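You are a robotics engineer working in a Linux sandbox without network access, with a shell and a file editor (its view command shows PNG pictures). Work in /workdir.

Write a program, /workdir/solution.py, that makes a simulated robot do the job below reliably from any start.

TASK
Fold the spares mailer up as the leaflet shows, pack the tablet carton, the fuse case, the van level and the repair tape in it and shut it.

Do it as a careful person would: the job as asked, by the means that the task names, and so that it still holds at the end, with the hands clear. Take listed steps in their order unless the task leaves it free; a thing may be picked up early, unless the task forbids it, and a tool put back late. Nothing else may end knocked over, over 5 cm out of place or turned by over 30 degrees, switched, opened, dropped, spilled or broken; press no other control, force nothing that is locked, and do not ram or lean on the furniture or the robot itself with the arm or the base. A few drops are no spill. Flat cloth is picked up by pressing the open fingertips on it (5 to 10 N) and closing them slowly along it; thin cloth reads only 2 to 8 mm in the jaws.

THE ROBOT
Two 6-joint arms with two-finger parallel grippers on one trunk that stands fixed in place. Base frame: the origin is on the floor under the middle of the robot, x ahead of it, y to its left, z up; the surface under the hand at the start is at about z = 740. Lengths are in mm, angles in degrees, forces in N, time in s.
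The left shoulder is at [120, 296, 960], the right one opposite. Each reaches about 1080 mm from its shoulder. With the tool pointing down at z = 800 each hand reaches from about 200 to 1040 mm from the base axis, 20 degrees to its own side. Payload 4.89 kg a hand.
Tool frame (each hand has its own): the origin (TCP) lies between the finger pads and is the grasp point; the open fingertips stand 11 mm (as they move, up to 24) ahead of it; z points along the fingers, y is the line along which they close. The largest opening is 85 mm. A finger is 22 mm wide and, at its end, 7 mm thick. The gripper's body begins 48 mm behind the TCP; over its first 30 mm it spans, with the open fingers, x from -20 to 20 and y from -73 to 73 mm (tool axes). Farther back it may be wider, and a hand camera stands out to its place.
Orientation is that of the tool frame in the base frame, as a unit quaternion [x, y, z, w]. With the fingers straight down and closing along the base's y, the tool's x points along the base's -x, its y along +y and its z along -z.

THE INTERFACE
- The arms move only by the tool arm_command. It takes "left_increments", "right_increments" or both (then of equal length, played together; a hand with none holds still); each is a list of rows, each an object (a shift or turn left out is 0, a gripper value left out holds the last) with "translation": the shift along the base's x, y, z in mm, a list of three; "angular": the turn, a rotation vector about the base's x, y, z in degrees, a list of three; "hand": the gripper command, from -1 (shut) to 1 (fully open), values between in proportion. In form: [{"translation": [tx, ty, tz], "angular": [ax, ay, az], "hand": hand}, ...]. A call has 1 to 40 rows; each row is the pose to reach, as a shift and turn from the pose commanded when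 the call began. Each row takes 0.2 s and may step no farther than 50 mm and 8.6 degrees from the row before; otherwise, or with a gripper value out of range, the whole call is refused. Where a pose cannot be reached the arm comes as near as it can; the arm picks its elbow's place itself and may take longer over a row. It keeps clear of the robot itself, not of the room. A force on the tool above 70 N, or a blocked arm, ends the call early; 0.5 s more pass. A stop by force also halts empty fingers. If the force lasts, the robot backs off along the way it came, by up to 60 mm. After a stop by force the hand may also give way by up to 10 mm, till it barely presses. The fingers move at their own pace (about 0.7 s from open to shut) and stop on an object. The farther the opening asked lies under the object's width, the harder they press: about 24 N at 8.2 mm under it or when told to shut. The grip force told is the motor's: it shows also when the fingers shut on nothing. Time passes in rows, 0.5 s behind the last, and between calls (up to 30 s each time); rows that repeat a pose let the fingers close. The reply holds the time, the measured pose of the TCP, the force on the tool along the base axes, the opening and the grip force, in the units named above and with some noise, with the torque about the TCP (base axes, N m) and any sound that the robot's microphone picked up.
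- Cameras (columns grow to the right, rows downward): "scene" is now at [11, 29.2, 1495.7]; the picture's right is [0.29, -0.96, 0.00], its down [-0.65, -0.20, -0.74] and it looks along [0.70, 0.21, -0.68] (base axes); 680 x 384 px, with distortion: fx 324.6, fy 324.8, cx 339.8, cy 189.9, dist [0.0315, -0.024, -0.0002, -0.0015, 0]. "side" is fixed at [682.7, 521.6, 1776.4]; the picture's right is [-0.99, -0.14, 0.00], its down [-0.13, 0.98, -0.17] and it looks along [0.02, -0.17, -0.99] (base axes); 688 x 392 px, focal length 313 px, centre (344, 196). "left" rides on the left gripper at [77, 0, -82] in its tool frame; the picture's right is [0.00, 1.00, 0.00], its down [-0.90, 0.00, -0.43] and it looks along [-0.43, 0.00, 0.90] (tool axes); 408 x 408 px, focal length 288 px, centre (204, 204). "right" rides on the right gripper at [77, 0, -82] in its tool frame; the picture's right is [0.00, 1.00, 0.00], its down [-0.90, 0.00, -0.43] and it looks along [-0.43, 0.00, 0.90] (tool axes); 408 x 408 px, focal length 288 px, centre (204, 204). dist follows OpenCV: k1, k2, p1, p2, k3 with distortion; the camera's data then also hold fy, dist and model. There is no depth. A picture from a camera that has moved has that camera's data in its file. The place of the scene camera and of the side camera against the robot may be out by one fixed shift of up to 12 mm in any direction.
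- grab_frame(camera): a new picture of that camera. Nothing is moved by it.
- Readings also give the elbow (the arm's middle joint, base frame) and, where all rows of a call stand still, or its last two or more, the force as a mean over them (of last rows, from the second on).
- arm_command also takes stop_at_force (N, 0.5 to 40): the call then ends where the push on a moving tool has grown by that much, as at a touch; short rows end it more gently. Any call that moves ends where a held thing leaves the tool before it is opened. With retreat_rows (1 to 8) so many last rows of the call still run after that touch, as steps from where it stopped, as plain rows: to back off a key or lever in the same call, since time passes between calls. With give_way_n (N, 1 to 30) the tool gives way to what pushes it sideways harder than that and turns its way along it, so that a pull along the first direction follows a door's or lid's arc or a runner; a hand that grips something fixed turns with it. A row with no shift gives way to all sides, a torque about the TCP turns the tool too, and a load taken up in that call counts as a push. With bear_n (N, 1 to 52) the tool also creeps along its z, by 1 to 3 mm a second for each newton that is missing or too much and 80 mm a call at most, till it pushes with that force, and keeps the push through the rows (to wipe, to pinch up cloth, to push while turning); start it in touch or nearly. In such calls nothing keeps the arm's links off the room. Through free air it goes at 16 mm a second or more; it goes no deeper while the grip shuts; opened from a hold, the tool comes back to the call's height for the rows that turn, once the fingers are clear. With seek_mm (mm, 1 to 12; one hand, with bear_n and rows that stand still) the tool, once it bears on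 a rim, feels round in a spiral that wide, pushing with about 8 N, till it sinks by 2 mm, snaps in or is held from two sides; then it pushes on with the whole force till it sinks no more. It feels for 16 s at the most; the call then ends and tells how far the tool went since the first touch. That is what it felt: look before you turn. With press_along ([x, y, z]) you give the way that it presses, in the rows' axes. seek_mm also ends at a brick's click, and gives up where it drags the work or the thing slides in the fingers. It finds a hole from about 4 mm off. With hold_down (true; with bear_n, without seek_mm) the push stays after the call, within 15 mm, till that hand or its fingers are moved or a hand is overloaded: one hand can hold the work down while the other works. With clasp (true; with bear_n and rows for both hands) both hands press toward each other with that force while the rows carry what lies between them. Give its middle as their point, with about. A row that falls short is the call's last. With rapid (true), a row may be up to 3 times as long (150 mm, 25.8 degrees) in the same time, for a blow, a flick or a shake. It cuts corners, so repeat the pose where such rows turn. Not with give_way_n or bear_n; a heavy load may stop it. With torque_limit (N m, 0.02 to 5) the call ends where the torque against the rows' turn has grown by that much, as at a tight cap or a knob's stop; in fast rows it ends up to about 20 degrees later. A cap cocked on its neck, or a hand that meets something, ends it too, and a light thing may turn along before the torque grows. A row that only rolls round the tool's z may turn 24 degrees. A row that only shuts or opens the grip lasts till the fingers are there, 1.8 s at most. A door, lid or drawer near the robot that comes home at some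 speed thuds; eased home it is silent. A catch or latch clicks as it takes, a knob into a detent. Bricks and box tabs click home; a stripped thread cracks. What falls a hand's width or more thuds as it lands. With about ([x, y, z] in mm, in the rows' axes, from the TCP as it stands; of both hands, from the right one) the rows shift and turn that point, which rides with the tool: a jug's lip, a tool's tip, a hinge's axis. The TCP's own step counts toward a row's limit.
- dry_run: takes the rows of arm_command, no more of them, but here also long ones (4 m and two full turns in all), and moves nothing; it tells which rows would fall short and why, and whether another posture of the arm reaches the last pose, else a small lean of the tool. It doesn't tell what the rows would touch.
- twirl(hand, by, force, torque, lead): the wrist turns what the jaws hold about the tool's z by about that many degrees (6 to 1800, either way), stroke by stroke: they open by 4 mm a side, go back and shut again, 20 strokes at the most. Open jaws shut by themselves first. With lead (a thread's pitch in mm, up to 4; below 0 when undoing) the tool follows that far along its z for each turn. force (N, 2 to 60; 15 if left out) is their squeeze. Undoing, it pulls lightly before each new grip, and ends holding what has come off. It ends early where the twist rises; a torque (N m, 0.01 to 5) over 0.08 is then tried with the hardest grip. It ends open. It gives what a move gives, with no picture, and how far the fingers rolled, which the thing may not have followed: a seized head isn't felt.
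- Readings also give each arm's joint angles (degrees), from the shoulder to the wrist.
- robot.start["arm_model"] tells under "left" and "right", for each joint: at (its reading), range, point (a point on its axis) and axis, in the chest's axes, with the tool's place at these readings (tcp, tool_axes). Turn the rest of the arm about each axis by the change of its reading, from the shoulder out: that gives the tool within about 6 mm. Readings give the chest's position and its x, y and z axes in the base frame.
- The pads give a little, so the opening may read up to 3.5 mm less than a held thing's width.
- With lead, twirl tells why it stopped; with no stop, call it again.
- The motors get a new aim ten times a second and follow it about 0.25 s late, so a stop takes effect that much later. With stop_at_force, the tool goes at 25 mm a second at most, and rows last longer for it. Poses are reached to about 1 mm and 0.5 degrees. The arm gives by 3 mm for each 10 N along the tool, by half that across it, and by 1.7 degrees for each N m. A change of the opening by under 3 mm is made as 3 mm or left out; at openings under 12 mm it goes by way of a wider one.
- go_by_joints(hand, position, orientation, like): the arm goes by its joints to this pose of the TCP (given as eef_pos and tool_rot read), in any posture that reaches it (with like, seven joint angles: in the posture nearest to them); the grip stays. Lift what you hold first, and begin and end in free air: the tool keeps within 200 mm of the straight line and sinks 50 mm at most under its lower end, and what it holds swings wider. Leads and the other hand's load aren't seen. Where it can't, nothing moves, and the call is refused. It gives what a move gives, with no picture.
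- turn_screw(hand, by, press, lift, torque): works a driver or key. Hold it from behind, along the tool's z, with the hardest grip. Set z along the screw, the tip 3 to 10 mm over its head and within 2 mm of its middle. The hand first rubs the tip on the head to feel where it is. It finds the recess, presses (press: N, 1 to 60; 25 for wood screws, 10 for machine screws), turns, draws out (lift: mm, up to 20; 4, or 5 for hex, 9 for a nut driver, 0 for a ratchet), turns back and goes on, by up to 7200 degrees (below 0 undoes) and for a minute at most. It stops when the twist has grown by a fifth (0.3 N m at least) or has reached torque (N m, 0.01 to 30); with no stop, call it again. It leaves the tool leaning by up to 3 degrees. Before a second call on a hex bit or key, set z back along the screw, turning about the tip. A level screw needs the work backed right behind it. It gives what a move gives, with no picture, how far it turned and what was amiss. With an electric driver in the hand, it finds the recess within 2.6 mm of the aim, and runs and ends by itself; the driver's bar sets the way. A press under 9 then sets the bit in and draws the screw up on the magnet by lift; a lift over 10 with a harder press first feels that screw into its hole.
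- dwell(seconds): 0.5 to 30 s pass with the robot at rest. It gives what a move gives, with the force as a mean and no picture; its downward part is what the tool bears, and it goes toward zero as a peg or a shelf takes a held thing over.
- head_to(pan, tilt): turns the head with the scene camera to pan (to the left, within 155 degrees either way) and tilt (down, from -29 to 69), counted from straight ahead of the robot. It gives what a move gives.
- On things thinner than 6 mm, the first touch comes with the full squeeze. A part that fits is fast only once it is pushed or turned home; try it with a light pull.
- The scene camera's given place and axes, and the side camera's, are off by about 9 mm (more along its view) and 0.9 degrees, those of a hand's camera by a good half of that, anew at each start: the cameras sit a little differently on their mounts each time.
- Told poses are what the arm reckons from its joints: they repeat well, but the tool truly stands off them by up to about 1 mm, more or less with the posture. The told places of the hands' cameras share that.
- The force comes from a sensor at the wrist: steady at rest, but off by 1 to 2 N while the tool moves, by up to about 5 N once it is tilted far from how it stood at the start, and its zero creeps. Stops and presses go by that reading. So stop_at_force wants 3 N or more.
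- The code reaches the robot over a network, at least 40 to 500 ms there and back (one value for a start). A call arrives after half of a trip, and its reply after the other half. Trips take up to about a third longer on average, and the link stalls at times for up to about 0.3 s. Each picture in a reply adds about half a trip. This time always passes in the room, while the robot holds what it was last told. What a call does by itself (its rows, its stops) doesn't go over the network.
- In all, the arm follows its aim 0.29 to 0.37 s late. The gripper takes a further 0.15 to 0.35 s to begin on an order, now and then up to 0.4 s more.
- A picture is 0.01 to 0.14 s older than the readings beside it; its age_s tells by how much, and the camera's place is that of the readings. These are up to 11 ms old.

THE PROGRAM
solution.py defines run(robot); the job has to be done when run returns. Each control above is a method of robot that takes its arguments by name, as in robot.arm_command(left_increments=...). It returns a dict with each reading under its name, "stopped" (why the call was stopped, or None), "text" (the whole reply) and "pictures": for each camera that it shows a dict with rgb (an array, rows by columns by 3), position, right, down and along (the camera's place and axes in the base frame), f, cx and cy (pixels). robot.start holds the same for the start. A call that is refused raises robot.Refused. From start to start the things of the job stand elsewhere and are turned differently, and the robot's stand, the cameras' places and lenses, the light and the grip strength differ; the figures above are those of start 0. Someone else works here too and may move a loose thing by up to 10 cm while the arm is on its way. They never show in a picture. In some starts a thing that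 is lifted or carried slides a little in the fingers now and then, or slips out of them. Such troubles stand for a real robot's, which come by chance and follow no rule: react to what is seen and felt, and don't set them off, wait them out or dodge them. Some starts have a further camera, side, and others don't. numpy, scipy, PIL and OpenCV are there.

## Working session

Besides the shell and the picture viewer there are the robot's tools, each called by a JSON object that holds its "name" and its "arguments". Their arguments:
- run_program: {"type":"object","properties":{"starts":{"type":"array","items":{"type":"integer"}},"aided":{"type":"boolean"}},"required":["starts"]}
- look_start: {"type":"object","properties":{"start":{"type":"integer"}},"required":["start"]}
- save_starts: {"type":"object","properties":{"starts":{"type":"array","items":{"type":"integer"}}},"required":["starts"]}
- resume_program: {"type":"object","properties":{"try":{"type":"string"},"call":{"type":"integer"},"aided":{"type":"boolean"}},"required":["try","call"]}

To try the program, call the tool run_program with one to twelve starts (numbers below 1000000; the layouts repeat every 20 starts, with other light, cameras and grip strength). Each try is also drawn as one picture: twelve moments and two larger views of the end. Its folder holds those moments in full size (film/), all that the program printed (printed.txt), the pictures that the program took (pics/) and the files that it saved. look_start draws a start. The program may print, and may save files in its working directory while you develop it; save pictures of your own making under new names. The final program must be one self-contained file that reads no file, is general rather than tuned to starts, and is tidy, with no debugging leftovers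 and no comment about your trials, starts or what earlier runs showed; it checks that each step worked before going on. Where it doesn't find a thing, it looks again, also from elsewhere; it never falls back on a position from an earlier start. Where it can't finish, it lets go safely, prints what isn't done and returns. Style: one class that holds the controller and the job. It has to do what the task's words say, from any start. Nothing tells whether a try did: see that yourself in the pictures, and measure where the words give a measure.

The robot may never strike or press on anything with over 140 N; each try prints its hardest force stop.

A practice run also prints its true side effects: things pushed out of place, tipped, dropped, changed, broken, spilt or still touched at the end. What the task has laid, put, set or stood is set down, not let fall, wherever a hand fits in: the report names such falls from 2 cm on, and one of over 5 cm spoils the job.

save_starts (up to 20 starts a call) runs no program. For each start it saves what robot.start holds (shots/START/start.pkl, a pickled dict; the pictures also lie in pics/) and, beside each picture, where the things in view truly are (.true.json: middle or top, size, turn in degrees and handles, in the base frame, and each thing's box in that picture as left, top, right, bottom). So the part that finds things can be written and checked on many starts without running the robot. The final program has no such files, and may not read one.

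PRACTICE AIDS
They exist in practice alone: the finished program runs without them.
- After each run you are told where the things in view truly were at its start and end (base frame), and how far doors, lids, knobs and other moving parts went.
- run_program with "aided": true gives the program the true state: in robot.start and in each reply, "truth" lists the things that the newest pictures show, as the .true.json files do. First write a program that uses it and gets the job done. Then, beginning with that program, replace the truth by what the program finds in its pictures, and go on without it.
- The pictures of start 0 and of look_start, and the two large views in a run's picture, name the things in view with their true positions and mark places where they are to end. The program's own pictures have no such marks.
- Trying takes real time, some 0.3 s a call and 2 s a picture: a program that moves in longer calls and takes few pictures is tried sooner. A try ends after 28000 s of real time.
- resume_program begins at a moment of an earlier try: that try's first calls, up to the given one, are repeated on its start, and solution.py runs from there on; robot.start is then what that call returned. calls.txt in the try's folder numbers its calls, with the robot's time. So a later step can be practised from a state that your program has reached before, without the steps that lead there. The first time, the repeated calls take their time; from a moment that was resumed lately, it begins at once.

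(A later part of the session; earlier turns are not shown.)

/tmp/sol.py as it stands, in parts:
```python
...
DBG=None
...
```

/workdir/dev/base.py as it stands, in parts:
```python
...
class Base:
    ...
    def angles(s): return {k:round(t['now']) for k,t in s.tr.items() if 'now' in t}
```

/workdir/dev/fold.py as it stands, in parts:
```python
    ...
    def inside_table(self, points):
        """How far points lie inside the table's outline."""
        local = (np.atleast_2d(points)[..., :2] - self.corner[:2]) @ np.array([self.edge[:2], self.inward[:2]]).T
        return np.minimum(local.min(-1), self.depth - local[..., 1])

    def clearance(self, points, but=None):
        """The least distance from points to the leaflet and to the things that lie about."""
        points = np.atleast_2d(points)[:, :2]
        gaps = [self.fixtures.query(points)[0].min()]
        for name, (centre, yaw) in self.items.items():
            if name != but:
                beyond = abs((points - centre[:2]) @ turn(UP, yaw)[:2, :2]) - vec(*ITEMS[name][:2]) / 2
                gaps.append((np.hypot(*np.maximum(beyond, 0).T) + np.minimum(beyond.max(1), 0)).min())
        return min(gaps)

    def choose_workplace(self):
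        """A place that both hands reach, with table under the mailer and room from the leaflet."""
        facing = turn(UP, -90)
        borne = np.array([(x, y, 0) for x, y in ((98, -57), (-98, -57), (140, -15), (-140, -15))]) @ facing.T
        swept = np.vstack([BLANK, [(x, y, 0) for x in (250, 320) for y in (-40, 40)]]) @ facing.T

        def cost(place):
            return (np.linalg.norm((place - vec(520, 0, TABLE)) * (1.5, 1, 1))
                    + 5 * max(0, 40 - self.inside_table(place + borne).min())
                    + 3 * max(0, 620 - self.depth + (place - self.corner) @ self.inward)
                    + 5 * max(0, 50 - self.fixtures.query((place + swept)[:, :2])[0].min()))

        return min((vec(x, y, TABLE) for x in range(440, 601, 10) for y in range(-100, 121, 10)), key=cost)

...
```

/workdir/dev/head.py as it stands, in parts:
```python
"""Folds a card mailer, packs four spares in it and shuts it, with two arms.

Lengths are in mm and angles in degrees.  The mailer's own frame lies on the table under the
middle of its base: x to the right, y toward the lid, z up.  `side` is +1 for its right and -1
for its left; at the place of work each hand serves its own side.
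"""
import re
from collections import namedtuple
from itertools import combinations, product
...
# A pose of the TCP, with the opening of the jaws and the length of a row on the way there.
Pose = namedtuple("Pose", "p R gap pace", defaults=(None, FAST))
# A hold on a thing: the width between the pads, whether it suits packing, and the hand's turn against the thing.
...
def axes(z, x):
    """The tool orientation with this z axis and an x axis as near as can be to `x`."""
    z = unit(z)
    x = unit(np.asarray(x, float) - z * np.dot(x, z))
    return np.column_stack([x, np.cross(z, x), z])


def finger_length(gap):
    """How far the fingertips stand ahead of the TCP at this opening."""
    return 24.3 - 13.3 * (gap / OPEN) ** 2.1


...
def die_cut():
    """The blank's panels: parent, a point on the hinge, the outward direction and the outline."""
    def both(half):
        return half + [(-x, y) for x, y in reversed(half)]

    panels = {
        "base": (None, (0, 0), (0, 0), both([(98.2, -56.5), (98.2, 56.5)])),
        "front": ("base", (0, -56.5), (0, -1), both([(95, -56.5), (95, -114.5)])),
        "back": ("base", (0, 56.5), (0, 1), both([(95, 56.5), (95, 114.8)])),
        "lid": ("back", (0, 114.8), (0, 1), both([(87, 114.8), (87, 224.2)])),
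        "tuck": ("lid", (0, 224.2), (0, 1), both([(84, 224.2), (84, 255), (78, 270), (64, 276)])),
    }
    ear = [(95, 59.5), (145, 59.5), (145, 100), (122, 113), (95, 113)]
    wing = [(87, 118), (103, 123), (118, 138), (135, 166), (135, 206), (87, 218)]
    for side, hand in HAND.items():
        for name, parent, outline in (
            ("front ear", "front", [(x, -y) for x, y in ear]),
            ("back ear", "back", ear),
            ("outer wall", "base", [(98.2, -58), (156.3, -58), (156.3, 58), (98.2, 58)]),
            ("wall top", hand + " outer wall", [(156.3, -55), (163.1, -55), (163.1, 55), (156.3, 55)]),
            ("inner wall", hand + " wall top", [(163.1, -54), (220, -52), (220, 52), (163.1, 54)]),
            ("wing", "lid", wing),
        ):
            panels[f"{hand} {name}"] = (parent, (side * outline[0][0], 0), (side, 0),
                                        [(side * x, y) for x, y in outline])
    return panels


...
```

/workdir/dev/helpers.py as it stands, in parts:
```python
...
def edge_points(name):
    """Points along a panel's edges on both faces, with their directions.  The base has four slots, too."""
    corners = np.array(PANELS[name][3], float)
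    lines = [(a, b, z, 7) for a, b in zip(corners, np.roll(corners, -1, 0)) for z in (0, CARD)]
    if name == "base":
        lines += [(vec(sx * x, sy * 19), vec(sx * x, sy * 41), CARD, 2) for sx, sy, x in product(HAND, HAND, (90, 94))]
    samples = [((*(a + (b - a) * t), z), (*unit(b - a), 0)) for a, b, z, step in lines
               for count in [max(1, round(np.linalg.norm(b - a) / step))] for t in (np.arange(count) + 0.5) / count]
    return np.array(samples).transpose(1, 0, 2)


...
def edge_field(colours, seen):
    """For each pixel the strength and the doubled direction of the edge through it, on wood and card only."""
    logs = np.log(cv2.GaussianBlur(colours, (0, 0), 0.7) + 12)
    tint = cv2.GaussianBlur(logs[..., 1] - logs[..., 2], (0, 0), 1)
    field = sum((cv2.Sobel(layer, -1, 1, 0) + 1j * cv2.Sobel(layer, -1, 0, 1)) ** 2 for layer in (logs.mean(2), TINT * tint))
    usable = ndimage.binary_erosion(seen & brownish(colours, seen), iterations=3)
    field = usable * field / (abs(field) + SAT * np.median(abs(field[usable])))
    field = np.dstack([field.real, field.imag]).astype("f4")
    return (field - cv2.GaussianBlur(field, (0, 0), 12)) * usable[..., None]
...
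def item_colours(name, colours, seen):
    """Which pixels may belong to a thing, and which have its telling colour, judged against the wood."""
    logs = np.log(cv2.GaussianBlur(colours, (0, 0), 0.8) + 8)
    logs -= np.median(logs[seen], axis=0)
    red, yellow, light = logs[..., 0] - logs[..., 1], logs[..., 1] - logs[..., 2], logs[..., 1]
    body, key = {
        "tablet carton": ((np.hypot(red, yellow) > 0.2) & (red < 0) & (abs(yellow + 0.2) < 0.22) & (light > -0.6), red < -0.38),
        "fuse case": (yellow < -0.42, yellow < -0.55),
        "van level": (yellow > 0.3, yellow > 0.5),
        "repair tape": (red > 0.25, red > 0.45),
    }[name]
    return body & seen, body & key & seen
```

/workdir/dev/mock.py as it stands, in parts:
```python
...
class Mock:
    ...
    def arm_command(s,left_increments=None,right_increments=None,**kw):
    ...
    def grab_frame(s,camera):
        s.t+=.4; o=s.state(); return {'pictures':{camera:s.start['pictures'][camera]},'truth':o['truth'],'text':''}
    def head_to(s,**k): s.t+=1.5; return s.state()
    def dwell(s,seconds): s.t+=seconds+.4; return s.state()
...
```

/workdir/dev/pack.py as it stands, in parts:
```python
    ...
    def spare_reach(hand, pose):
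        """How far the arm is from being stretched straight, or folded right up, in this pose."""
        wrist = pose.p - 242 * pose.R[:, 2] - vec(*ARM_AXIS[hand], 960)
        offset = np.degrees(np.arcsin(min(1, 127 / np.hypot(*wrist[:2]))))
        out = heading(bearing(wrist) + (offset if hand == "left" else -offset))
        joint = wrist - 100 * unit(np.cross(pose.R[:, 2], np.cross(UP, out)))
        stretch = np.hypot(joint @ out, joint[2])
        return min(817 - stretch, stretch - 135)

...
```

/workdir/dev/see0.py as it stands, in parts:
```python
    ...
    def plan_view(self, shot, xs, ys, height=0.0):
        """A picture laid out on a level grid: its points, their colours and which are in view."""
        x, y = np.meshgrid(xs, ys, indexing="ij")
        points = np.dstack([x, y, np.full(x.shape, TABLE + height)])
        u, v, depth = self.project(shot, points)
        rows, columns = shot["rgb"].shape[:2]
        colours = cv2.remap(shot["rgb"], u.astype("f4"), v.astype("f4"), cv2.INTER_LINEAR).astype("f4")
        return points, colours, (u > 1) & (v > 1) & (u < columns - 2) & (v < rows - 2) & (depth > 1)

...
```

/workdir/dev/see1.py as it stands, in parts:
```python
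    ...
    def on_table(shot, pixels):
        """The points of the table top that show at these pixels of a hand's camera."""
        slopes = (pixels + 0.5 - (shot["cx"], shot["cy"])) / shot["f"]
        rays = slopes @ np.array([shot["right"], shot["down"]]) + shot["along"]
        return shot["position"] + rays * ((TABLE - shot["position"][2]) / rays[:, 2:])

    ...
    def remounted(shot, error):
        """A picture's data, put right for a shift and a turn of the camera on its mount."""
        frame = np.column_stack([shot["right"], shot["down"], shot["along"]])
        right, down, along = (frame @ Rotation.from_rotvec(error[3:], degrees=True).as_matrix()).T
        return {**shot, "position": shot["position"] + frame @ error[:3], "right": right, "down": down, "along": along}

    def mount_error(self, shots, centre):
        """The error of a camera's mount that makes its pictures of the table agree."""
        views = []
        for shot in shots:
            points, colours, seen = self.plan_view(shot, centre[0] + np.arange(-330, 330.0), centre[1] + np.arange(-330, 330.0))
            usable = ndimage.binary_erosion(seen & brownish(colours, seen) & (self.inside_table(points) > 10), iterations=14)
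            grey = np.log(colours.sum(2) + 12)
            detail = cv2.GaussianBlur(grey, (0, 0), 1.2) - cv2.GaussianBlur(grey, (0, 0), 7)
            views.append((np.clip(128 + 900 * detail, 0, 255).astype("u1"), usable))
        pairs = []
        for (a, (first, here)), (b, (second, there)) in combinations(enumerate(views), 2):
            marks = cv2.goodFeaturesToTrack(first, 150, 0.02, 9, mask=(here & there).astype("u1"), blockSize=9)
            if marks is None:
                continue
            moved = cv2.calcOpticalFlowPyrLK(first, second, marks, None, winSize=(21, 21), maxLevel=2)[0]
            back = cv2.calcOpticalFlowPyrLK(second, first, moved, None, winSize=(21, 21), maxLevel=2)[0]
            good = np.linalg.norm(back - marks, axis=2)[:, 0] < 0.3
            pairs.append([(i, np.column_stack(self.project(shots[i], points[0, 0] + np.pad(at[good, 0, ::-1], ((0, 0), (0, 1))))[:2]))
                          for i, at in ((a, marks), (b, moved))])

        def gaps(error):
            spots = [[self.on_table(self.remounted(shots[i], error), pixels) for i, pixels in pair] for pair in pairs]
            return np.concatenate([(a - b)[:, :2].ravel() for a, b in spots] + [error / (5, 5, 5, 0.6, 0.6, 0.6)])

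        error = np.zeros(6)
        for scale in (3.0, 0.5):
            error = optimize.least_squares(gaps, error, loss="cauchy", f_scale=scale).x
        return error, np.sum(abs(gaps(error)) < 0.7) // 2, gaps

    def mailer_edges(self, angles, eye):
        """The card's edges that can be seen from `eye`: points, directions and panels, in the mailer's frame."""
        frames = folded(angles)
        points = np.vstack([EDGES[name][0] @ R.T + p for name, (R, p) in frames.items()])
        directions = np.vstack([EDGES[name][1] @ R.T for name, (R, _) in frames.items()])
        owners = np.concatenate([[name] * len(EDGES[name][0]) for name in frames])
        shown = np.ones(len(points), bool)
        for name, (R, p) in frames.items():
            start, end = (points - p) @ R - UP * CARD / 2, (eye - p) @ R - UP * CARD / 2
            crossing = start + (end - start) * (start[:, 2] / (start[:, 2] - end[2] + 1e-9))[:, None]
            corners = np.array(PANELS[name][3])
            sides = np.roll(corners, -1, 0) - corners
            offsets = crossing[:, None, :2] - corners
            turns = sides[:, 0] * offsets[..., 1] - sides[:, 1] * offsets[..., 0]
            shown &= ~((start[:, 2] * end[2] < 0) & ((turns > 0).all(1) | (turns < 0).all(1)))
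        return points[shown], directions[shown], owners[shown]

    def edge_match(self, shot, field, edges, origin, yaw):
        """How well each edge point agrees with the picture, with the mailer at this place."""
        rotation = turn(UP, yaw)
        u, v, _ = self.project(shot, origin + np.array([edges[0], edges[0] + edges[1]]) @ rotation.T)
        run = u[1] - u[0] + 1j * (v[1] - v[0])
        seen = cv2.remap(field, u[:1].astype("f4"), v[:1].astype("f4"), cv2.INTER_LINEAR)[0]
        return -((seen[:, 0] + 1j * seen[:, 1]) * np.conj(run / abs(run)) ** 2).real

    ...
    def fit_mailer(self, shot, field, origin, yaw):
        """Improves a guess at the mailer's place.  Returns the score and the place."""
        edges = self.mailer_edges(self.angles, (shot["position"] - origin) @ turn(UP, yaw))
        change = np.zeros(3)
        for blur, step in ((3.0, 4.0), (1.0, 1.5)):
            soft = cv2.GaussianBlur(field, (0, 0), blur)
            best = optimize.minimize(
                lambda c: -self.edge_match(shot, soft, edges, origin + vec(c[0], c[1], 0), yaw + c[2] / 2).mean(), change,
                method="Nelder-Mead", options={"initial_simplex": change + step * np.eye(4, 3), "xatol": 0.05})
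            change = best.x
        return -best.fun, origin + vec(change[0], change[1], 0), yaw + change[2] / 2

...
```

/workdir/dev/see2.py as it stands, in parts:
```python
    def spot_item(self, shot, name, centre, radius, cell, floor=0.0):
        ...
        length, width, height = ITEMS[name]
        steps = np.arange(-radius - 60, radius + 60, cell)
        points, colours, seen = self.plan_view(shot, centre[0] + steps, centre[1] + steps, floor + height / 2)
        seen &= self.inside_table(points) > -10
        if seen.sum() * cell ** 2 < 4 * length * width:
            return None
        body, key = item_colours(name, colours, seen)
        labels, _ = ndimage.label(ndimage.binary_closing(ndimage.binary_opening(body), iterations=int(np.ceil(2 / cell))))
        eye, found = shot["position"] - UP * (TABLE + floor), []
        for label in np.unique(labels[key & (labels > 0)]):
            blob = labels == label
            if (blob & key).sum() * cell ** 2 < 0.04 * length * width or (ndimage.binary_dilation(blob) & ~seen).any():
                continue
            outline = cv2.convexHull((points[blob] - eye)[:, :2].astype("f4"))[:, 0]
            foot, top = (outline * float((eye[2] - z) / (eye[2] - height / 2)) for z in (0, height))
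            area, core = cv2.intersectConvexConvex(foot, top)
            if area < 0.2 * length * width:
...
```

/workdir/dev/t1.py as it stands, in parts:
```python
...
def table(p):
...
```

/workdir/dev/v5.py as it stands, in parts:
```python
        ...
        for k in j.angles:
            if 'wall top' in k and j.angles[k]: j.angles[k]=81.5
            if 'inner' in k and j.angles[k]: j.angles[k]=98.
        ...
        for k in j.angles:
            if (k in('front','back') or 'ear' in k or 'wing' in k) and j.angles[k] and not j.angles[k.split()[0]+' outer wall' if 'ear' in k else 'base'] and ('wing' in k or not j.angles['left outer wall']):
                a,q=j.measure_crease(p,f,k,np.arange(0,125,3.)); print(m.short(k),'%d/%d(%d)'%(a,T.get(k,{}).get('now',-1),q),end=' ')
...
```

```bash
mkdir -p /workdir/src && cd /workdir/src && cat > a_head.py <<'E'
"""Folds a card mailer, packs four spares in it and shuts it, with two arms.

Lengths are in mm and angles in degrees.  The mailer's own frame lies on the table under the
middle of its base: x to the right, y toward the lid, z up.  `side` is +1 for its right and -1
for its left; at the place of work each hand serves its own side.

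Every step checks itself and raises RuntimeError after a mishap; it is then begun anew.
"""
import re
from collections import namedtuple
from itertools import combinations, product

import cv2
import numpy as np
from scipy import ndimage, optimize
from scipy.spatial import cKDTree
from scipy.spatial.transform import Rotation

TABLE = 740.0
CARD = 3.0
UP = np.array([0.0, 0.0, 1.0])
HAND = {1: "right", -1: "left"}
SIDE = {"right": 1, "left": -1}
ARM_AXIS = {"left": np.array([60.0, 420.0]), "right": np.array([60.0, -420.0])}
PARKING = {"left": np.array([430.0, 620.0, 1030.0]), "right": np.array([420.0, -330.0, 1060.0])}
OPEN, SHUT = 85.0, 0.0
FAST, BRISK, SLOW = 46.0, 24.0, 10.0

# In the mailer's frame: where its front wall is taken, and the plane of its upright lid.
FRONT_GRIP = np.array([-35.0, -56.5, 2.5])
LID_PLANE = 57.5
# The mailer's heading at the place of work: its front wall faces the robot.
WORK_YAW = -90.0

# Things to pack: length, width and height.
ITEMS = {
    "tablet carton": (78.0, 46.0, 19.0),
    "fuse case": (62.0, 44.0, 18.0),
    "van level": (56.0, 44.0, 16.0),
    "repair tape": (54.0, 54.0, 19.0),
}

# Where each is set down in the mailer: two layers of two, clear of the lid's flaps.
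STOWAGE = {
    "tablet carton": (-32.0, 6.0, CARD),
    "fuse case": (32.0, 7.0, CARD),
    "van level": (-32.0, 7.0, CARD + 19),
    "repair tape": (32.0, 7.0, CARD + 18),
}

# A pose of the TCP, with the opening of the jaws and the length of a row on the way there.
Pose = namedtuple("Pose", "p R gap pace", defaults=(None, FAST))
# A way to take a thing: how awkward it is, the hand's pose and the width between the pads.
Grasp = namedtuple("Grasp", "cost pose span")


def vec(*values):
    return np.array(values, float)


def unit(v):
    return np.asarray(v, float) / np.linalg.norm(v)


def sind(angle):
    return np.sin(np.radians(angle))


def cosd(angle):
    return np.cos(np.radians(angle))


def wrap(angle, period=360.0):
    return (angle + period / 2) % period - period / 2


def bearing(v):
    return np.degrees(np.arctan2(v[1], v[0]))


def heading(angle):
    return vec(cosd(angle), sind(angle), 0)


def turn(axis, angle):
    return Rotation.from_rotvec(unit(axis) * np.radians(angle)).as_matrix()


def axes(z, x):
    """The tool orientation with this z axis and an x axis as near as can be to `x`."""
    z = unit(z)
    x = unit(np.asarray(x, float) - z * np.dot(x, z))
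    return np.column_stack([x, np.cross(z, x), z])


def finger_length(gap):
    """How far the fingertips stand ahead of the TCP at this opening."""
    return 24.3 - 13.3 * (gap / OPEN) ** 2.1


def shifted(pose, by, **changes):
    return pose._replace(p=pose.p + by, **changes)


def drawn_back(pose, by, **changes):
    return shifted(pose, -pose.R[:, 2] * by, **changes)


def swung(pose, pivot, axis, angle, **changes):
    rotation = turn(axis, angle)
    return pose._replace(p=pivot + rotation @ (pose.p - pivot), R=rotation @ pose.R, **changes)


def homeward(hand, point):
    """The direction from a point to the axis that this arm turns about."""
    return bearing(ARM_AXIS[hand] - point[:2])


def spare_reach(hand, pose):
    """How far the arm is from being stretched straight, or folded right up, in this pose."""
    wrist = pose.p - 242 * pose.R[:, 2] - vec(*ARM_AXIS[hand], 960)
    offset = np.degrees(np.arcsin(min(1, 127 / np.hypot(*wrist[:2]))))
    out = heading(bearing(wrist) - SIDE[hand] * offset)
    joint = wrist - 100 * unit(np.cross(pose.R[:, 2], np.cross(UP, out)))
    stretch = np.hypot(joint @ out, joint[2])
    return min(817 - stretch, stretch - 135)


def overlook(point, height, azimuth):
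    """A pose with the tool straight down and the hand's camera, from this direction, on a point of the table."""
    out = heading(azimuth)
    return Pose(point + UP * height + out * (0.477 * (height + 82) - 77), axes(-UP, out), OPEN)


def die_cut():
    """The blank's panels: parent, a point on the hinge, the outward direction and the outline."""
    def both(half):
        return half + [(-x, y) for x, y in reversed(half)]

    panels = {
        "base": (None, (0, 0), (0, 0), both([(98.2, -56.5), (98.2, 56.5)])),
        "front": ("base", (0, -56.5), (0, -1), both([(95, -56.5), (95, -114.5)])),
        "back": ("base", (0, 56.5), (0, 1), both([(95, 56.5), (95, 114.8)])),
        "lid": ("back", (0, 114.8), (0, 1), both([(87, 114.8), (87, 224.2)])),
        "tuck": ("lid", (0, 224.2), (0, 1), both([(84, 224.2), (84, 255), (78, 270), (64, 276)])),
    }
    ear = [(95, 59.5), (145, 59.5), (145, 100), (122, 113), (95, 113)]
    wing = [(87, 118), (103, 123), (118, 138), (135, 166), (135, 206), (87, 218)]
    for side, hand in HAND.items():
        for name, parent, outline in (
            ("front ear", "front", [(x, -y) for x, y in ear]),
            ("back ear", "back", ear),
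            ("outer wall", "base", [(98.2, -58), (156.3, -58), (156.3, 58), (98.2, 58)]),
            ("wall top", hand + " outer wall", [(156.3, -55), (163.1, -55), (163.1, 55), (156.3, 55)]),
            ("inner wall", hand + " wall top", [(163.1, -54), (220, -52), (220, 52), (163.1, 54)]),
            ("wing", "lid", wing),
        ):
            panels[f"{hand} {name}"] = (parent, (side * outline[0][0], 0), (side, 0),
                                        [(side * x, y) for x, y in outline])
    return panels


PANELS = die_cut()


def folded(angles):
    """Where each panel is when the creases stand at these angles: a rotation and a shift."""
    frames = {"base": (np.eye(3), np.zeros(3))}
    for name, (parent, hinge, out, _) in list(PANELS.items())[1:]:
        bend, pivot = turn(np.cross((*out, 0), UP), angles[name]), vec(*hinge, CARD / 2)
        rotation, shift = frames[parent]
        frames[name] = (rotation @ bend, rotation @ (pivot - bend @ pivot) + shift)
    return frames


def edge_points(name):
    """Points along a panel's edges on both faces, with their directions.  The base has four slots, too."""
    corners = np.array(PANELS[name][3], float)
    lines = [(a, b, z, 7) for a, b in zip(corners, np.roll(corners, -1, 0)) for z in (0, CARD)]
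    if name == "base":
        lines += [(vec(sx * x, sy * 19), vec(sx * x, sy * 41), CARD, 2) for sx, sy, x in product(HAND, HAND, (90, 94))]
    samples = [((*(a + (b - a) * t), z), (*unit(b - a), 0)) for a, b, z, step in lines
               for count in [max(1, round(np.linalg.norm(b - a) / step))] for t in (np.arange(count) + 0.5) / count]
    return np.array(samples).transpose(1, 0, 2)


EDGES = {name: edge_points(name) for name in PANELS}
BLANK = np.vstack([points[points[:, 2] == 0][::3] for points, _ in EDGES.values()])


def blank_at(origin, yaw):
    return origin + BLANK @ turn(UP, yaw).T


def visible_edges(angles, eye):
    """The card's edges that can be seen from `eye`: points, directions and panels, in the mailer's frame."""
    frames = folded(angles)
    points = np.vstack([EDGES[name][0] @ R.T + p for name, (R, p) in frames.items()])
    directions = np.vstack([EDGES[name][1] @ R.T for name, (R, _) in frames.items()])
    owners = np.concatenate([[name] * len(EDGES[name][0]) for name in frames])
    shown = np.ones(len(points), bool)
    for name, (R, p) in frames.items():
        start, end = (points - p) @ R - UP * CARD / 2, (eye - p) @ R - UP * CARD / 2
        crossing = start + (end - start) * (start[:, 2] / (start[:, 2] - end[2] + 1e-9))[:, None]
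        corners = np.array(PANELS[name][3])
        sides = np.roll(corners, -1, 0) - corners
        offsets = crossing[:, None, :2] - corners
        turns = sides[:, 0] * offsets[..., 1] - sides[:, 1] * offsets[..., 0]
        shown &= ~((start[:, 2] * end[2] < 0) & ((turns > 0).all(1) | (turns < 0).all(1)))
    return points[shown], directions[shown], owners[shown]


def project(shot, points):
    """Where points show in a picture: columns, rows and whether they lie inside it."""
    view = (points - shot["position"]) @ np.array([shot["right"], shot["down"], shot["along"]]).T
    x, y = (np.clip(view[..., i] / np.maximum(view[..., 2], 1), -1.5, 1.5) for i in (0, 1))
    k1, k2, p1, p2, k3 = shot.get("dist", (0,) * 5)
    r2 = x * x + y * y
    gain = 1 + r2 * (k1 + r2 * (k2 + r2 * k3))
    x, y = x * gain + 2 * p1 * x * y + p2 * (r2 + 2 * x * x), y * gain + p1 * (r2 + 2 * y * y) + 2 * p2 * x * y
    u, v = shot["f"] * x + shot["cx"] - 0.5, shot.get("fy", shot["f"]) * y + shot["cy"] - 0.5
    rows, columns = shot["rgb"].shape[:2]
    return u.astype("f4"), v.astype("f4"), (u > 1) & (v > 1) & (u < columns - 2) & (v < rows - 2) & (r2 < 2)


def table_points(shot, pixels):
    """The points of the table top that show at these pixels of a hand's camera."""
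    slopes = (pixels + 0.5 - (shot["cx"], shot["cy"])) / shot["f"]
    rays = slopes @ np.array([shot["right"], shot["down"]]) + shot["along"]
    return shot["position"] + rays * ((TABLE - shot["position"][2]) / rays[:, 2:])


def plan_view(shot, centre, radius, cell, height=0.0):
    """A picture laid out on a level grid: its points, their colours and which are in view."""
    steps = np.arange(-radius, radius, cell)
    x, y = np.meshgrid(centre[0] + steps, centre[1] + steps, indexing="ij")
    points = np.dstack([x, y, np.full(x.shape, TABLE + height)])
    u, v, seen = project(shot, points)
    return points, cv2.remap(shot["rgb"], u, v, cv2.INTER_LINEAR).astype("f4"), seen


def remounted(shot, error):
    """A picture's data, put right for a shift and a turn of the camera on its mount."""
    frame = np.column_stack([shot["right"], shot["down"], shot["along"]])
    right, down, along = (frame @ Rotation.from_rotvec(error[3:], degrees=True).as_matrix()).T
    return {**shot, "position": shot["position"] + frame @ error[:3], "right": right, "down": down, "along": along}


def brownish(colours, seen):
    """Which pixels in view show wood or card, thin dark lines included."""
    if not seen.any():
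        return seen
    soft = cv2.GaussianBlur(colours, (0, 0), 1) + 8
    warmth = np.log(soft[..., 0] / soft[..., 2])
    return seen & ~ndimage.binary_opening(warmth < 0.4 * np.percentile(warmth[seen], 75), iterations=3)


def edge_field(colours, seen):
    """For each pixel the strength and the doubled direction of the edge through it, on wood and card only."""
    logs = np.log(cv2.GaussianBlur(colours, (0, 0), 0.7) + 12)
    tint = cv2.GaussianBlur(logs[..., 1] - logs[..., 2], (0, 0), 1)
    field = sum((cv2.Sobel(layer, -1, 1, 0) + 1j * cv2.Sobel(layer, -1, 0, 1)) ** 2
                for layer in (logs.mean(2), 1.5 * tint))
    usable = ndimage.binary_erosion(brownish(colours, seen), iterations=3)
    field = usable * field / (abs(field) + (4 * np.median(abs(field[usable])) if usable.any() else 0) + 1e-9)
    field = np.dstack([field.real, field.imag]).astype("f4")
    return (field - cv2.GaussianBlur(field, (0, 0), 12)) * usable[..., None]


def edge_match(shot, field, edges, origin, yaw):
    """How well each edge point agrees with the picture, with the mailer at this place."""
    u, v, _ = project(shot, origin + np.array([edges[0], edges[0] + edges[1]]) @ turn(UP, yaw).T)
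    run = u[1] - u[0] + 1j * (v[1] - v[0])
    found = cv2.remap(field, u[:1], v[:1], cv2.INTER_LINEAR)[0]
    return -((found[:, 0] + 1j * found[:, 1]) * np.conj(run / (abs(run) + 1e-9)) ** 2).real


def item_colours(name, colours, seen):
    """Which pixels may belong to a thing, and which have its telling colour, judged against the wood."""
    wood = brownish(colours, seen)
    if not wood.any():
        return wood, wood
    logs = np.log(cv2.GaussianBlur(colours, (0, 0), 0.8) + 8)
    logs -= np.median(logs[wood], axis=0)
    red, yellow, light = logs[..., 0] - logs[..., 1], logs[..., 1] - logs[..., 2], logs[..., 1]
    white = (np.hypot(red, yellow) > 0.2) & (red < 0) & (abs(yellow + 0.2) < 0.22) & (light > -0.6)
    body, key = {
        "tablet carton": (white, red < -0.38),
        "fuse case": (yellow < -0.42, yellow < -0.55),
        "van level": (yellow > 0.3, yellow > 0.5),
        "repair tape": (red > 0.25, red > 0.45),
    }[name]
    return body & seen, body & key & seen


class MailerJob:
    def __init__(self, robot):
        self.robot = robot
        self.readings = robot.start
        self.aim = {hand: Pose(*self.measured(hand), min(OPEN, self.opening(hand))) for hand in SIDE}
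        self.mount_errors = {hand: np.zeros(6) for hand in SIDE}
        self.clicks = 0
        # The table: its near corner, the ways along and in from its front edge, its depth and what stands on it.
        self.corner = self.edge = self.inward = self.depth = self.fixtures = self.workplace = None
        # The mailer: its place, its creases and the last picture it was found in.
        self.origin = self.yaw = self.view = None
        self.angles = dict.fromkeys(PANELS, 0.0)
        # The place and heading of each thing that is still to be packed.
        self.items = {}

E
cat > b_motion.py <<'E'
    # ------------------------------------------------------------------ moving the arms

    def measured(self, hand):
        return (np.array(self.readings[hand + "_eef_pos"], float),
                Rotation.from_quat(self.readings[hand + "_tool_rot"]).as_matrix())

    def opening(self, hand):
        return self.readings[hand + "_grip_width"]

    def take_readings(self, reply):
        self.readings = reply
        self.clicks += "".join(re.findall(r"heard:.*", reply["text"])).count("click")

    def wait(self, seconds):
        self.take_readings(self.robot.dwell(seconds=seconds))

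    def rows(self, hand, path):
        """Cuts a path into rows that the arm accepts."""
        last, rows = self.aim[hand], []
        for pose in path:
            spin = Rotation.from_matrix(pose.R @ last.R.T).as_rotvec(degrees=True)
            count = max(np.linalg.norm(pose.p - last.p) / pose.pace, np.linalg.norm(spin) / min(8.3, pose.pace / 2.5))
            count = max(1, int(np.ceil(count - 1e-6)))
            gap = last.gap if pose.gap is None else pose.gap
            rows += [Pose(last.p + (pose.p - last.p) * t, Rotation.from_rotvec(spin * t, degrees=True).as_matrix() @ last.R, gap)
                     for t in np.arange(1, count + 1) / count]
            last = rows[-1]
        return rows

    def increments(self, hand, rows):
        start = self.aim[hand]
        return [{"translation": (row.p - start.p).round(3).tolist(),
                 "angular": Rotation.from_matrix(row.R @ start.R.T).as_rotvec(degrees=True).round(4).tolist(),
                 "hand": float(np.clip(2 * row.gap / OPEN - 1, -1, 1))} for row in rows]

    def move(self, paths, **options):
        """Plays one path for each hand named, together.  Tells whether a touch that was asked for ended it."""
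        todo = {hand: self.rows(hand, path) for hand, path in paths.items()}
        while any(todo.values()):
            count = min(40, max(map(len, todo.values())))
            batch = {hand: (rows + rows[-1:] * 40)[:count] for hand, rows in todo.items() if rows}
            self.take_readings(self.robot.arm_command(
                **{hand + "_increments": self.increments(hand, rows) for hand, rows in batch.items()}, **options))
            stop = self.readings["stopped"] or ""
            row = re.search(r"row (\d+)", stop)
            done = int(np.clip(int(row.group(1)), 1, count)) if row else count
            for hand, rows in batch.items():
                short = f"{hand} hand out of reach" in self.readings["text"]
                self.aim[hand] = rows[done - 1]
                if stop or short or "bear_n" in options:
                    self.aim[hand] = Pose(*self.measured(hand), rows[done - 1].gap)
                todo[hand] = self.rows(hand, rows[done - 1:] * bool(stop) + todo[hand][count:])
            if stop and "left the tool" not in stop:
                if "as much as was asked" in stop:
                    return True
                raise RuntimeError(stop)
            for hand, rows in batch.items():
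                if not stop and np.linalg.norm(self.aim[hand].p - rows[-1].p) > 25:
                    raise RuntimeError(f"the {hand} hand fell short of its aim")
        return False

    def go(self, hand, *path, **options):
        return self.move({hand: path}, **options)

    def jaws(self, hand, gap):
        self.go(hand, self.aim[hand]._replace(gap=gap))

    def pinches(self, hand):
        """Whether the shut jaws have card between them."""
        return self.aim[hand].gap == SHUT and 1.5 < self.opening(hand) < 11

    def check_pinch(self, hand, what):
        if not self.pinches(hand):
            raise RuntimeError(f"the {hand} hand has no hold on the {what}")

    def pinch(self, hand, what):
        self.jaws(hand, SHUT)
        self.check_pinch(hand, what)

    def travel(self, hand, goal):
        """Goes up, across and down to a pose, high enough to pass over the mailer as it stands."""
        height = TABLE + (265 if self.angles["back"] else 150)
        way = []
        if np.linalg.norm((goal.p - self.aim[hand].p)[:2]) > 40:
            for pose in (self.aim[hand], goal):
                pose = shifted(pose, UP * max(0.0, height - pose.p[2]), pace=FAST)
                while spare_reach(hand, pose) < 10 and np.linalg.norm(ARM_AXIS[hand] - pose.p[:2]) > 600:
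                    pose = shifted(pose, 10 * heading(homeward(hand, pose.p)))
                way += [pose, pose]
        self.go(hand, *way, goal)

    def park(self, hand):
        """Takes a hand out of the other one's way and out of the head's view."""
        if np.linalg.norm(self.aim[hand].p - PARKING[hand]) > 10:
            self.travel(hand, Pose(PARKING[hand], axes(-UP, (-1, 0, 0))))

    def back_off(self, hand):
        """Opens a hand and draws it back along its fingers, and from beside an upright lid to its front."""
        if self.aim[hand].p[2] < TABLE + 200:
            self.jaws(hand, min(OPEN, self.opening(hand) + 28))
            path = [drawn_back(self.aim[hand], 90, pace=BRISK)]
            if self.angles["back"] and abs(self.local(path[0].p)[1] - LID_PLANE) < 60:
                path.append(shifted(path[0], self.along(0, -60, 60), pace=FAST))
            self.go(hand, *path)

    # ------------------------------------------------------------------ poses on the mailer

    def along(self, *direction):
        return turn(UP, self.yaw) @ vec(*direction)

    def world(self, *point):
        return self.origin + self.along(*point)

    def local(self, points):
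        return (points - self.origin) @ turn(UP, self.yaw)

    def tip(self, point, z, x, gap=SHUT, pace=FAST):
        """The pose that has the fingertips, once shut, at a point of the mailer's frame."""
        rotation = turn(UP, self.yaw) @ axes(z, x)
        return Pose(self.world(*point) - rotation[:, 2] * finger_length(SHUT), rotation, gap, pace)

    def open_tips(self, point, z, x, gap, pace=FAST):
        """The pose that has this point midway between the fingertips, as they stand at this opening."""
        return drawn_back(self.tip(point, z, x, gap, pace), finger_length(gap) - finger_length(SHUT))

    def leaning(self, side, point, lean, gap=SHUT, pace=FAST, x=(0, -1, 0)):
        """As `tip`, with the hand leaning out toward its own side."""
        return self.tip(point, (-side * sind(lean), 0, -cosd(lean)), x, gap, pace)

    def lookout(self, side):
        """Where a hand waits, clear of the mailer and with its camera on it."""
        return self.leaning(side, (side * 110, -60, 195), 20, OPEN)

    def top_view(self, side):
        """Where a hand's camera looks down into the mailer and on the lid's flaps."""
        return self.leaning(side, (side * 85, 10, 280), 8, OPEN)

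    def let_go(self, side):
        self.back_off(HAND[side])
        self.go(HAND[side], self.lookout(side))

E
cat > c_see.py <<'E'
    # ------------------------------------------------------------------ seeing the table

    def picture(self, camera):
        shot = self.robot.grab_frame(camera=camera)["pictures"][camera]
        return {**shot, "position": np.array(shot["position"], float)}

    def look(self, hand):
        """A picture from a hand in free air, once it has come to rest."""
        self.go(hand, self.aim[hand])
        self.aim[hand] = Pose(*self.measured(hand), self.aim[hand].gap)
        return remounted(self.picture(hand), self.mount_errors[hand])

    def watch(self, hand, point, height):
        """A picture of a point of the table from above, or aslant if it is far."""
        home = homeward(hand, point)
        for slant in range(0, 56, 4):
            pose = swung(overlook(point, height, home), point, heading(home + 90), slant)
            pose = shifted(pose, UP * max(0, TABLE + height - pose.p[2]))
            if spare_reach(hand, pose) > 15:
                break
        self.travel(hand, pose)
        return self.look(hand)

    def views(self):
        """Pictures of the whole table: from the head, turned several ways, and then from the hands."""
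        for pan, tilt in ((8, 47), (28, 42), (-12, 45)):
            for hand in SIDE:
                self.park(hand)
            self.take_readings(self.robot.head_to(pan=pan, tilt=tilt))
            yield self.picture("scene")
        for side, hand in HAND.items():
            self.park(HAND[-side])
            for ahead, aside in ((0, 200), (250, 250), (300, 0)):
                yield self.watch(hand, self.workplace + vec(ahead, -side * aside, 0), 330)

    def find_table(self, shot):
        """Finds the table's outline and what stands on it."""
        centre = vec(680, 0, TABLE)
        points, colours, seen = plan_view(shot, centre, 850, 4.0)
        colours = cv2.GaussianBlur(colours, (0, 0), 1) + 4
        middle = seen & (np.linalg.norm(points - centre, axis=2) < 200)
        warmth = np.log(colours[..., 0] / colours[..., 2])
        wood = (seen & (points[..., 0] > 100) & (warmth > 0.62 * np.median(warmth[middle]))
                & (colours[..., 0] > 0.3 * np.median(colours[middle, 0])))
        labels, _ = ndimage.label(ndimage.binary_opening(wood, iterations=2))
        if not labels[middle].any():
            raise RuntimeError("no table is to be seen")
        top = ndimage.binary_fill_holes(labels == np.bincount(labels[middle & (labels > 0)]).argmax())
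        hull = cv2.fillPoly(np.zeros(top.shape, "u1"), [cv2.convexHull(np.argwhere(top)[:, ::-1].astype("i4"))], 1)
        rim = (top & ~ndimage.binary_erosion(top) & ndimage.binary_erosion(seen, iterations=3)
               & ~ndimage.binary_erosion(hull, iterations=25))

        def sides(angle):
            found = []
            for outward in (heading(angle + 90), heading(angle + 180), heading(angle - 90)):
                offsets = (points[rim] - centre) @ outward
                votes = ndimage.gaussian_filter1d(np.histogram(offsets, 500, (0, 1000))[0].astype(float), 2)
                found.append((votes.max() ** 2, 2 * votes.argmax() + 1))
            return np.array(found).T

        angle = max(np.arange(-30, 90, 0.5), key=lambda a: sides(a)[0].sum())
        front, end, back = sides(angle)[1]
        self.edge, self.inward, self.depth = heading(angle), heading(angle - 90), front + back
        self.corner = centre - self.inward * front - self.edge * end
        labels, _ = ndimage.label(ndimage.binary_opening((self.inside_table(points) > 25) & seen & ~top, iterations=2))
        standing = points[(labels > 0) & (np.bincount(labels.ravel())[labels] > 900)][::3]
        # The leaflet leans back over the table behind its foot.
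        taken = np.vstack([standing + self.inward * behind for behind in (0, 50, 100, 150, 200)] + [centre * 10])
        self.fixtures = cKDTree(taken[:, :2])

    def refine_edge(self, shot):
        """Puts the table's front edge right by a picture from a hand, which is truer than the head's."""
        points, colours, seen = plan_view(shot, self.origin, 330, 2.0)
        wood, inside = brownish(colours, seen), (points - self.corner) @ self.inward

        def share(middle):
            strip = seen & (abs(inside - middle) < 4)
            return wood[strip].mean() if strip.sum() > 100 else np.nan

        step, offset = max((np.nan_to_num(share(offset + 4) - share(offset - 4)), offset) for offset in range(-50, 51, 2))
        if step > 0.35:
            self.corner = self.corner + self.inward * offset

    def inside_table(self, points):
        """How far points lie inside the table's outline."""
        local = (np.atleast_2d(points)[..., :2] - self.corner[:2]) @ np.array([self.edge[:2], self.inward[:2]]).T
        return np.minimum(local.min(-1), self.depth - local[..., 1])

    def calibrate(self, hand):
        """Finds how a hand's camera sits on its mount, from four views of the table."""
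        centre, shots = self.workplace + vec(60, 0, 0), []
        for swing, back, height in ((-45, 70, 230), (0, -60, 190), (45, 70, 230), (0, 0, 270)):
            azimuth = homeward(hand, centre) + swing
            self.go(hand, overlook(centre + heading(azimuth) * back, height, azimuth))
            shots.append(self.look(hand))
        self.mount_errors[hand] = self.mount_error(shots, centre)
        self.park(hand)

    def mount_error(self, shots, centre):
        """The error of a camera's mount that makes its pictures of the table's grain agree."""
        views = []
        for shot in shots:
            points, colours, seen = plan_view(shot, centre, 330, 1.0)
            usable = brownish(colours, seen) & (self.inside_table(points) > 10) & (self.gaps(points).min(0) > 40)
            grey = np.log(colours.sum(2) + 12)
            detail = cv2.GaussianBlur(grey, (0, 0), 1.2) - cv2.GaussianBlur(grey, (0, 0), 7)
            views.append((np.clip(128 + 900 * detail, 0, 255).astype("u1"), ndimage.binary_erosion(usable, iterations=14)))
        pairs = []
        for (a, (first, here)), (b, (second, there)) in combinations(enumerate(views), 2):
            marks = cv2.goodFeaturesToTrack(first, 150, 0.02, 9, mask=(here & there).astype("u1"), blockSize=9)
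            if marks is None:
                continue
            moved = cv2.calcOpticalFlowPyrLK(first, second, marks, None, winSize=(21, 21), maxLevel=2)[0]
            back = cv2.calcOpticalFlowPyrLK(second, first, moved, None, winSize=(21, 21), maxLevel=2)[0]
            good = np.linalg.norm(back - marks, axis=2)[:, 0] < 0.3
            spots = [points[0, 0] + np.pad(cells[good, 0, ::-1], ((0, 0), (0, 1))) for cells in (marks, moved)]
            pairs.append([(shots[i], np.column_stack(project(shots[i], at)[:2])) for i, at in zip((a, b), spots)])

        def misfits(error):
            spots = [[table_points(remounted(shot, error), pixels) for shot, pixels in pair] for pair in pairs]
            return np.concatenate([(a - b)[:, :2].ravel() for a, b in spots] + [error / (5, 5, 5, 0.6, 0.6, 0.6)])

        error = np.zeros(6)
        for scale in (3.0, 0.5):
            error = optimize.least_squares(misfits, error, loss="cauchy", f_scale=scale).x
        return error

    # ------------------------------------------------------------------ seeing the mailer

    def search_mailer(self, shot, centre, radius, yaws, cell):
        """The likeliest place and heading of the mailer over a wide area, by its level edges."""
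        points, directions, _ = visible_edges(self.angles, (shot["position"] - centre) @ turn(UP, np.mean(yaws)))
        half, layers, places = int(300 / cell), [], []
        for height in (2.0, 60.0):
            chosen = (abs(points[:, 2] - height) < 5) & (abs(directions[:, 2]) < 0.2)
            if chosen.any():
                grid, colours, seen = plan_view(shot, centre, radius + 300, cell, height)
                layers.append((chosen, cv2.GaussianBlur(edge_field(colours, seen), (0, 0), 3.5 / cell)))
        for yaw in yaws:
            rotation, score = turn(UP, yaw), 0
            for chosen, field in layers:
                i, j, _ = np.round(points[chosen] @ rotation.T / cell + half).astype(int).T
                dx, dy, _ = rotation @ directions[chosen].T
                stencil = np.zeros((2 * half + 1, 2 * half + 1, 2), "f4")
                stencil[i, j] = np.column_stack([dx * dx - dy * dy, -2 * dx * dy])
                score = score + cv2.matchTemplate(field, stencil, cv2.TM_CCORR)
            i, j = np.unravel_index(score.argmax(), score.shape)
            places.append((score.max(), vec(*grid[i + half, j + half, :2], TABLE), yaw))
        return max(places, key=lambda place: place[0])[1:]

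    def fit_mailer(self, shot, field, origin, yaw):
        """Improves a guess at the mailer's place.  Returns how well it fits, the place and the heading."""
        edges = visible_edges(self.angles, (shot["position"] - origin) @ turn(UP, yaw))
        change = np.zeros(3)
        for blur, step in ((3.0, 4.0), (1.0, 1.5)):
            soft = cv2.GaussianBlur(field, (0, 0), blur)
            best = optimize.minimize(
                lambda c: -edge_match(shot, soft, edges, origin + vec(c[0], c[1], 0), yaw + c[2] / 2).mean(), change,
                method="Nelder-Mead", options={"initial_simplex": change + step * np.eye(4, 3), "xatol": 0.05})
            change = best.x
        return -best.fun, origin + vec(change[0], change[1], 0), yaw + change[2] / 2

    def track(self, shot):
        """Measures the mailer's place in a picture from a hand.  Tells whether it was found."""
        colours = shot["rgb"].astype("f4")
        field = edge_field(colours, np.ones(colours.shape[:2], bool))
        near = self.fit_mailer(shot, field, self.origin, self.yaw)
        far = self.fit_mailer(shot, field, *self.search_mailer(shot, self.origin, 130, self.yaw + np.arange(-30, 31, 2), 2.5))
        fit, origin, yaw = far if far[0] > 1.15 * near[0] else near
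        if DBG is not None: DBG.append((near, far))
        if fit > 0.1:
            self.origin, self.yaw, self.view = origin, wrap(yaw), (shot, field)
        return fit > 0.1

    def find_blank(self):
        """Measures the blank's place with the left hand; looks all over the table if it is not where it was."""
        def found():
            return any(self.track(self.watch("left", self.world(0, 20, 0), height)) for height in (250, 340))

        if self.origin is not None and found():
            return
        for shot in self.views():
            middle = self.corner + self.edge * 550 + self.inward * 280
            self.origin, self.yaw = self.search_mailer(shot, middle, 380, np.arange(-180, 180, 2.5), 3.0)
            self.park("right")
            if found():
                return
        raise RuntimeError("the blank is not to be seen")

    def locate(self, side, first=None):
        """Measures the mailer's place with the hand of this side, from a second point of view if need be."""
        for pose in (first or self.lookout(side), self.top_view(side), self.lookout(side)):
            self.travel(HAND[side], pose)
            if self.track(self.look(HAND[side])):
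                return
        raise RuntimeError("the mailer is not to be seen")

    def crease_angle(self, name, least, most):
        """The angle of a panel's crease that agrees best with the picture in which the mailer was last found."""
        shot, field = self.view
        soft, eye = cv2.GaussianBlur(field, (0, 0), 1.3), self.local(shot["position"])
        moving = [name]
        for panel, (parent, *_) in PANELS.items():
            moving += [panel] * (parent in moving)

        def fit(angle):
            edges = visible_edges({**self.angles, name: angle}, eye)
            matches = edge_match(shot, soft, edges, self.origin, self.yaw)[np.isin(edges[2], moving)]
            return matches.sum() / np.sqrt(len(matches) + 1)

        return float(max(range(least, most + 1, 2), key=fit))

    # ------------------------------------------------------------------ seeing the things

    def spot_item(self, shot, name, centre, radius, cell, floor=0.0):
        """The place and heading of a thing that is `floor` over the table and near `centre`, or None."""
        length, width, height = ITEMS[name]
        points, colours, seen = plan_view(shot, centre, radius + 60, cell, floor + height / 2)
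        seen &= self.inside_table(points) > -30
        body, key = item_colours(name, colours, seen)
        labels, _ = ndimage.label(ndimage.binary_closing(ndimage.binary_opening(body), iterations=int(np.ceil(2 / cell))))
        eye, found = shot["position"] - UP * (TABLE + floor), []
        for label in np.unique(labels[key & (labels > 0)]):
            blob = labels == label
            if (blob & key).sum() * cell ** 2 < 0.04 * length * width or (ndimage.binary_dilation(blob) & ~seen).any():
                continue
            outline = cv2.convexHull((points[blob] - eye)[:, :2].astype("f4"))[:, 0]
            foot, top = (outline * float((eye[2] - z) / (eye[2] - height / 2)) for z in (0, height))
            area, core = cv2.intersectConvexConvex(foot, top)
            if area < 0.2 * length * width:
                continue
            angle = cv2.minAreaRect(core)[2]
            for yaw in (angle, angle + 90):
                # The far edges are those of the top; the near ones take in a side, too, if it is lit.
                frame = turn(UP, yaw)[:2, :2]
                low, high = (top @ frame).min(0), (top @ frame).max(0)
                excess = high - low - (length, width) + 1
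                flank = np.clip(excess, 0, np.maximum(0, np.maximum(low, -high)) * height / (eye[2] - height))
                misfit = abs(excess - flank).max()
                if misfit < 5 + 5 * cell:
                    found.append((misfit, vec(*(eye[:2] + frame @ (low + high + np.sign(low) * flank) / 2), TABLE), yaw))
        return min(found, key=lambda place: place[0])[1:] if found else None

    def sight(self, name, shot):
        """Measures a thing's place in a picture from a hand.  Tells whether it was found."""
        place = self.spot_item(shot, name, self.items[name][0], 130, 0.8)
        self.items[name] = place or self.items[name]
        return bool(place)

    def search_items(self, names):
        """Looks all over the table for these things."""
        missing = list(names)
        for shot in self.views():
            for name in missing[:]:
                place = self.spot_item(shot, name, self.workplace + vec(220, 120, 0), 600, 2.0)
                if place:
                    self.items[name] = place
                    missing.remove(name)
            if not missing:
                return
        raise RuntimeError(f"the {missing[0]} is not to be seen")

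    def lies_in_mailer(self, name, shot):
        """Whether a thing's colour shows inside the mailer's walls."""
        length, width, height = ITEMS[name]
        points, colours, seen = plan_view(shot, self.origin, 150, 1.0, STOWAGE[name][2] + height)
        inside = (abs(self.local(points)[..., :2]) < (90, 55)).all(2)
        return (item_colours(name, colours, seen)[1] & inside).sum() > 0.04 * length * width

    def gaps(self, points, but=None):
        """For each thing that lies about, how far the points are from it."""
        gaps = [np.full(points.shape[:-1], np.inf)]
        for name, (centre, yaw) in self.items.items():
            if name != but:
                beyond = abs((points - centre) @ turn(UP, yaw))[..., :2] - vec(*ITEMS[name][:2]) / 2
                gaps.append(np.linalg.norm(np.maximum(beyond, 0), axis=-1) + np.minimum(beyond.max(-1), 0))
        return np.array(gaps)

    def clearance(self, points, but=None):
        """The least distance from points to the leaflet and to the things that lie about."""
        points = np.atleast_2d(points)
        return min(self.gaps(points, but).min(), self.fixtures.query(points[:, :2], distance_upper_bound=120)[0].min())

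    def choose_workplace(self):
        """A place that both hands reach, with table under the mailer and room from the leaflet."""
        facing = turn(UP, WORK_YAW)
        borne = np.array([(x, y, 0) for x, y in ((98, -57), (-98, -57), (140, -15), (-140, -15))]) @ facing.T
        swept = np.vstack([BLANK[::4], [(x, y, 0) for x in (250, 320) for y in (-40, 40)]]) @ facing.T

        def cost(place):
            room = self.fixtures.query((place + swept)[:, :2], distance_upper_bound=50)[0].min()
            return (np.linalg.norm((place - vec(520, 0, TABLE)) * (1.5, 1, 1))
                    + 5 * max(0, 40 - self.inside_table(place + borne).min())
                    + 3 * max(0, 620 - self.depth + (place - self.corner) @ self.inward)
                    + 5 * max(0, 50 - room))

        return min((vec(x, y, TABLE) for x in range(440, 601, 10) for y in range(-100, 121, 10)), key=cost)

    def survey(self):
        self.find_table(next(self.views()))
        self.workplace = self.choose_workplace()
        self.search_items(ITEMS)
        for hand in SIDE:
            self.calibrate(hand)
        self.find_blank()
        self.refine_edge(self.view[0])
        for name in ITEMS:
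            self.sight(name, self.view[0])

E
```

```text
(no output)
```

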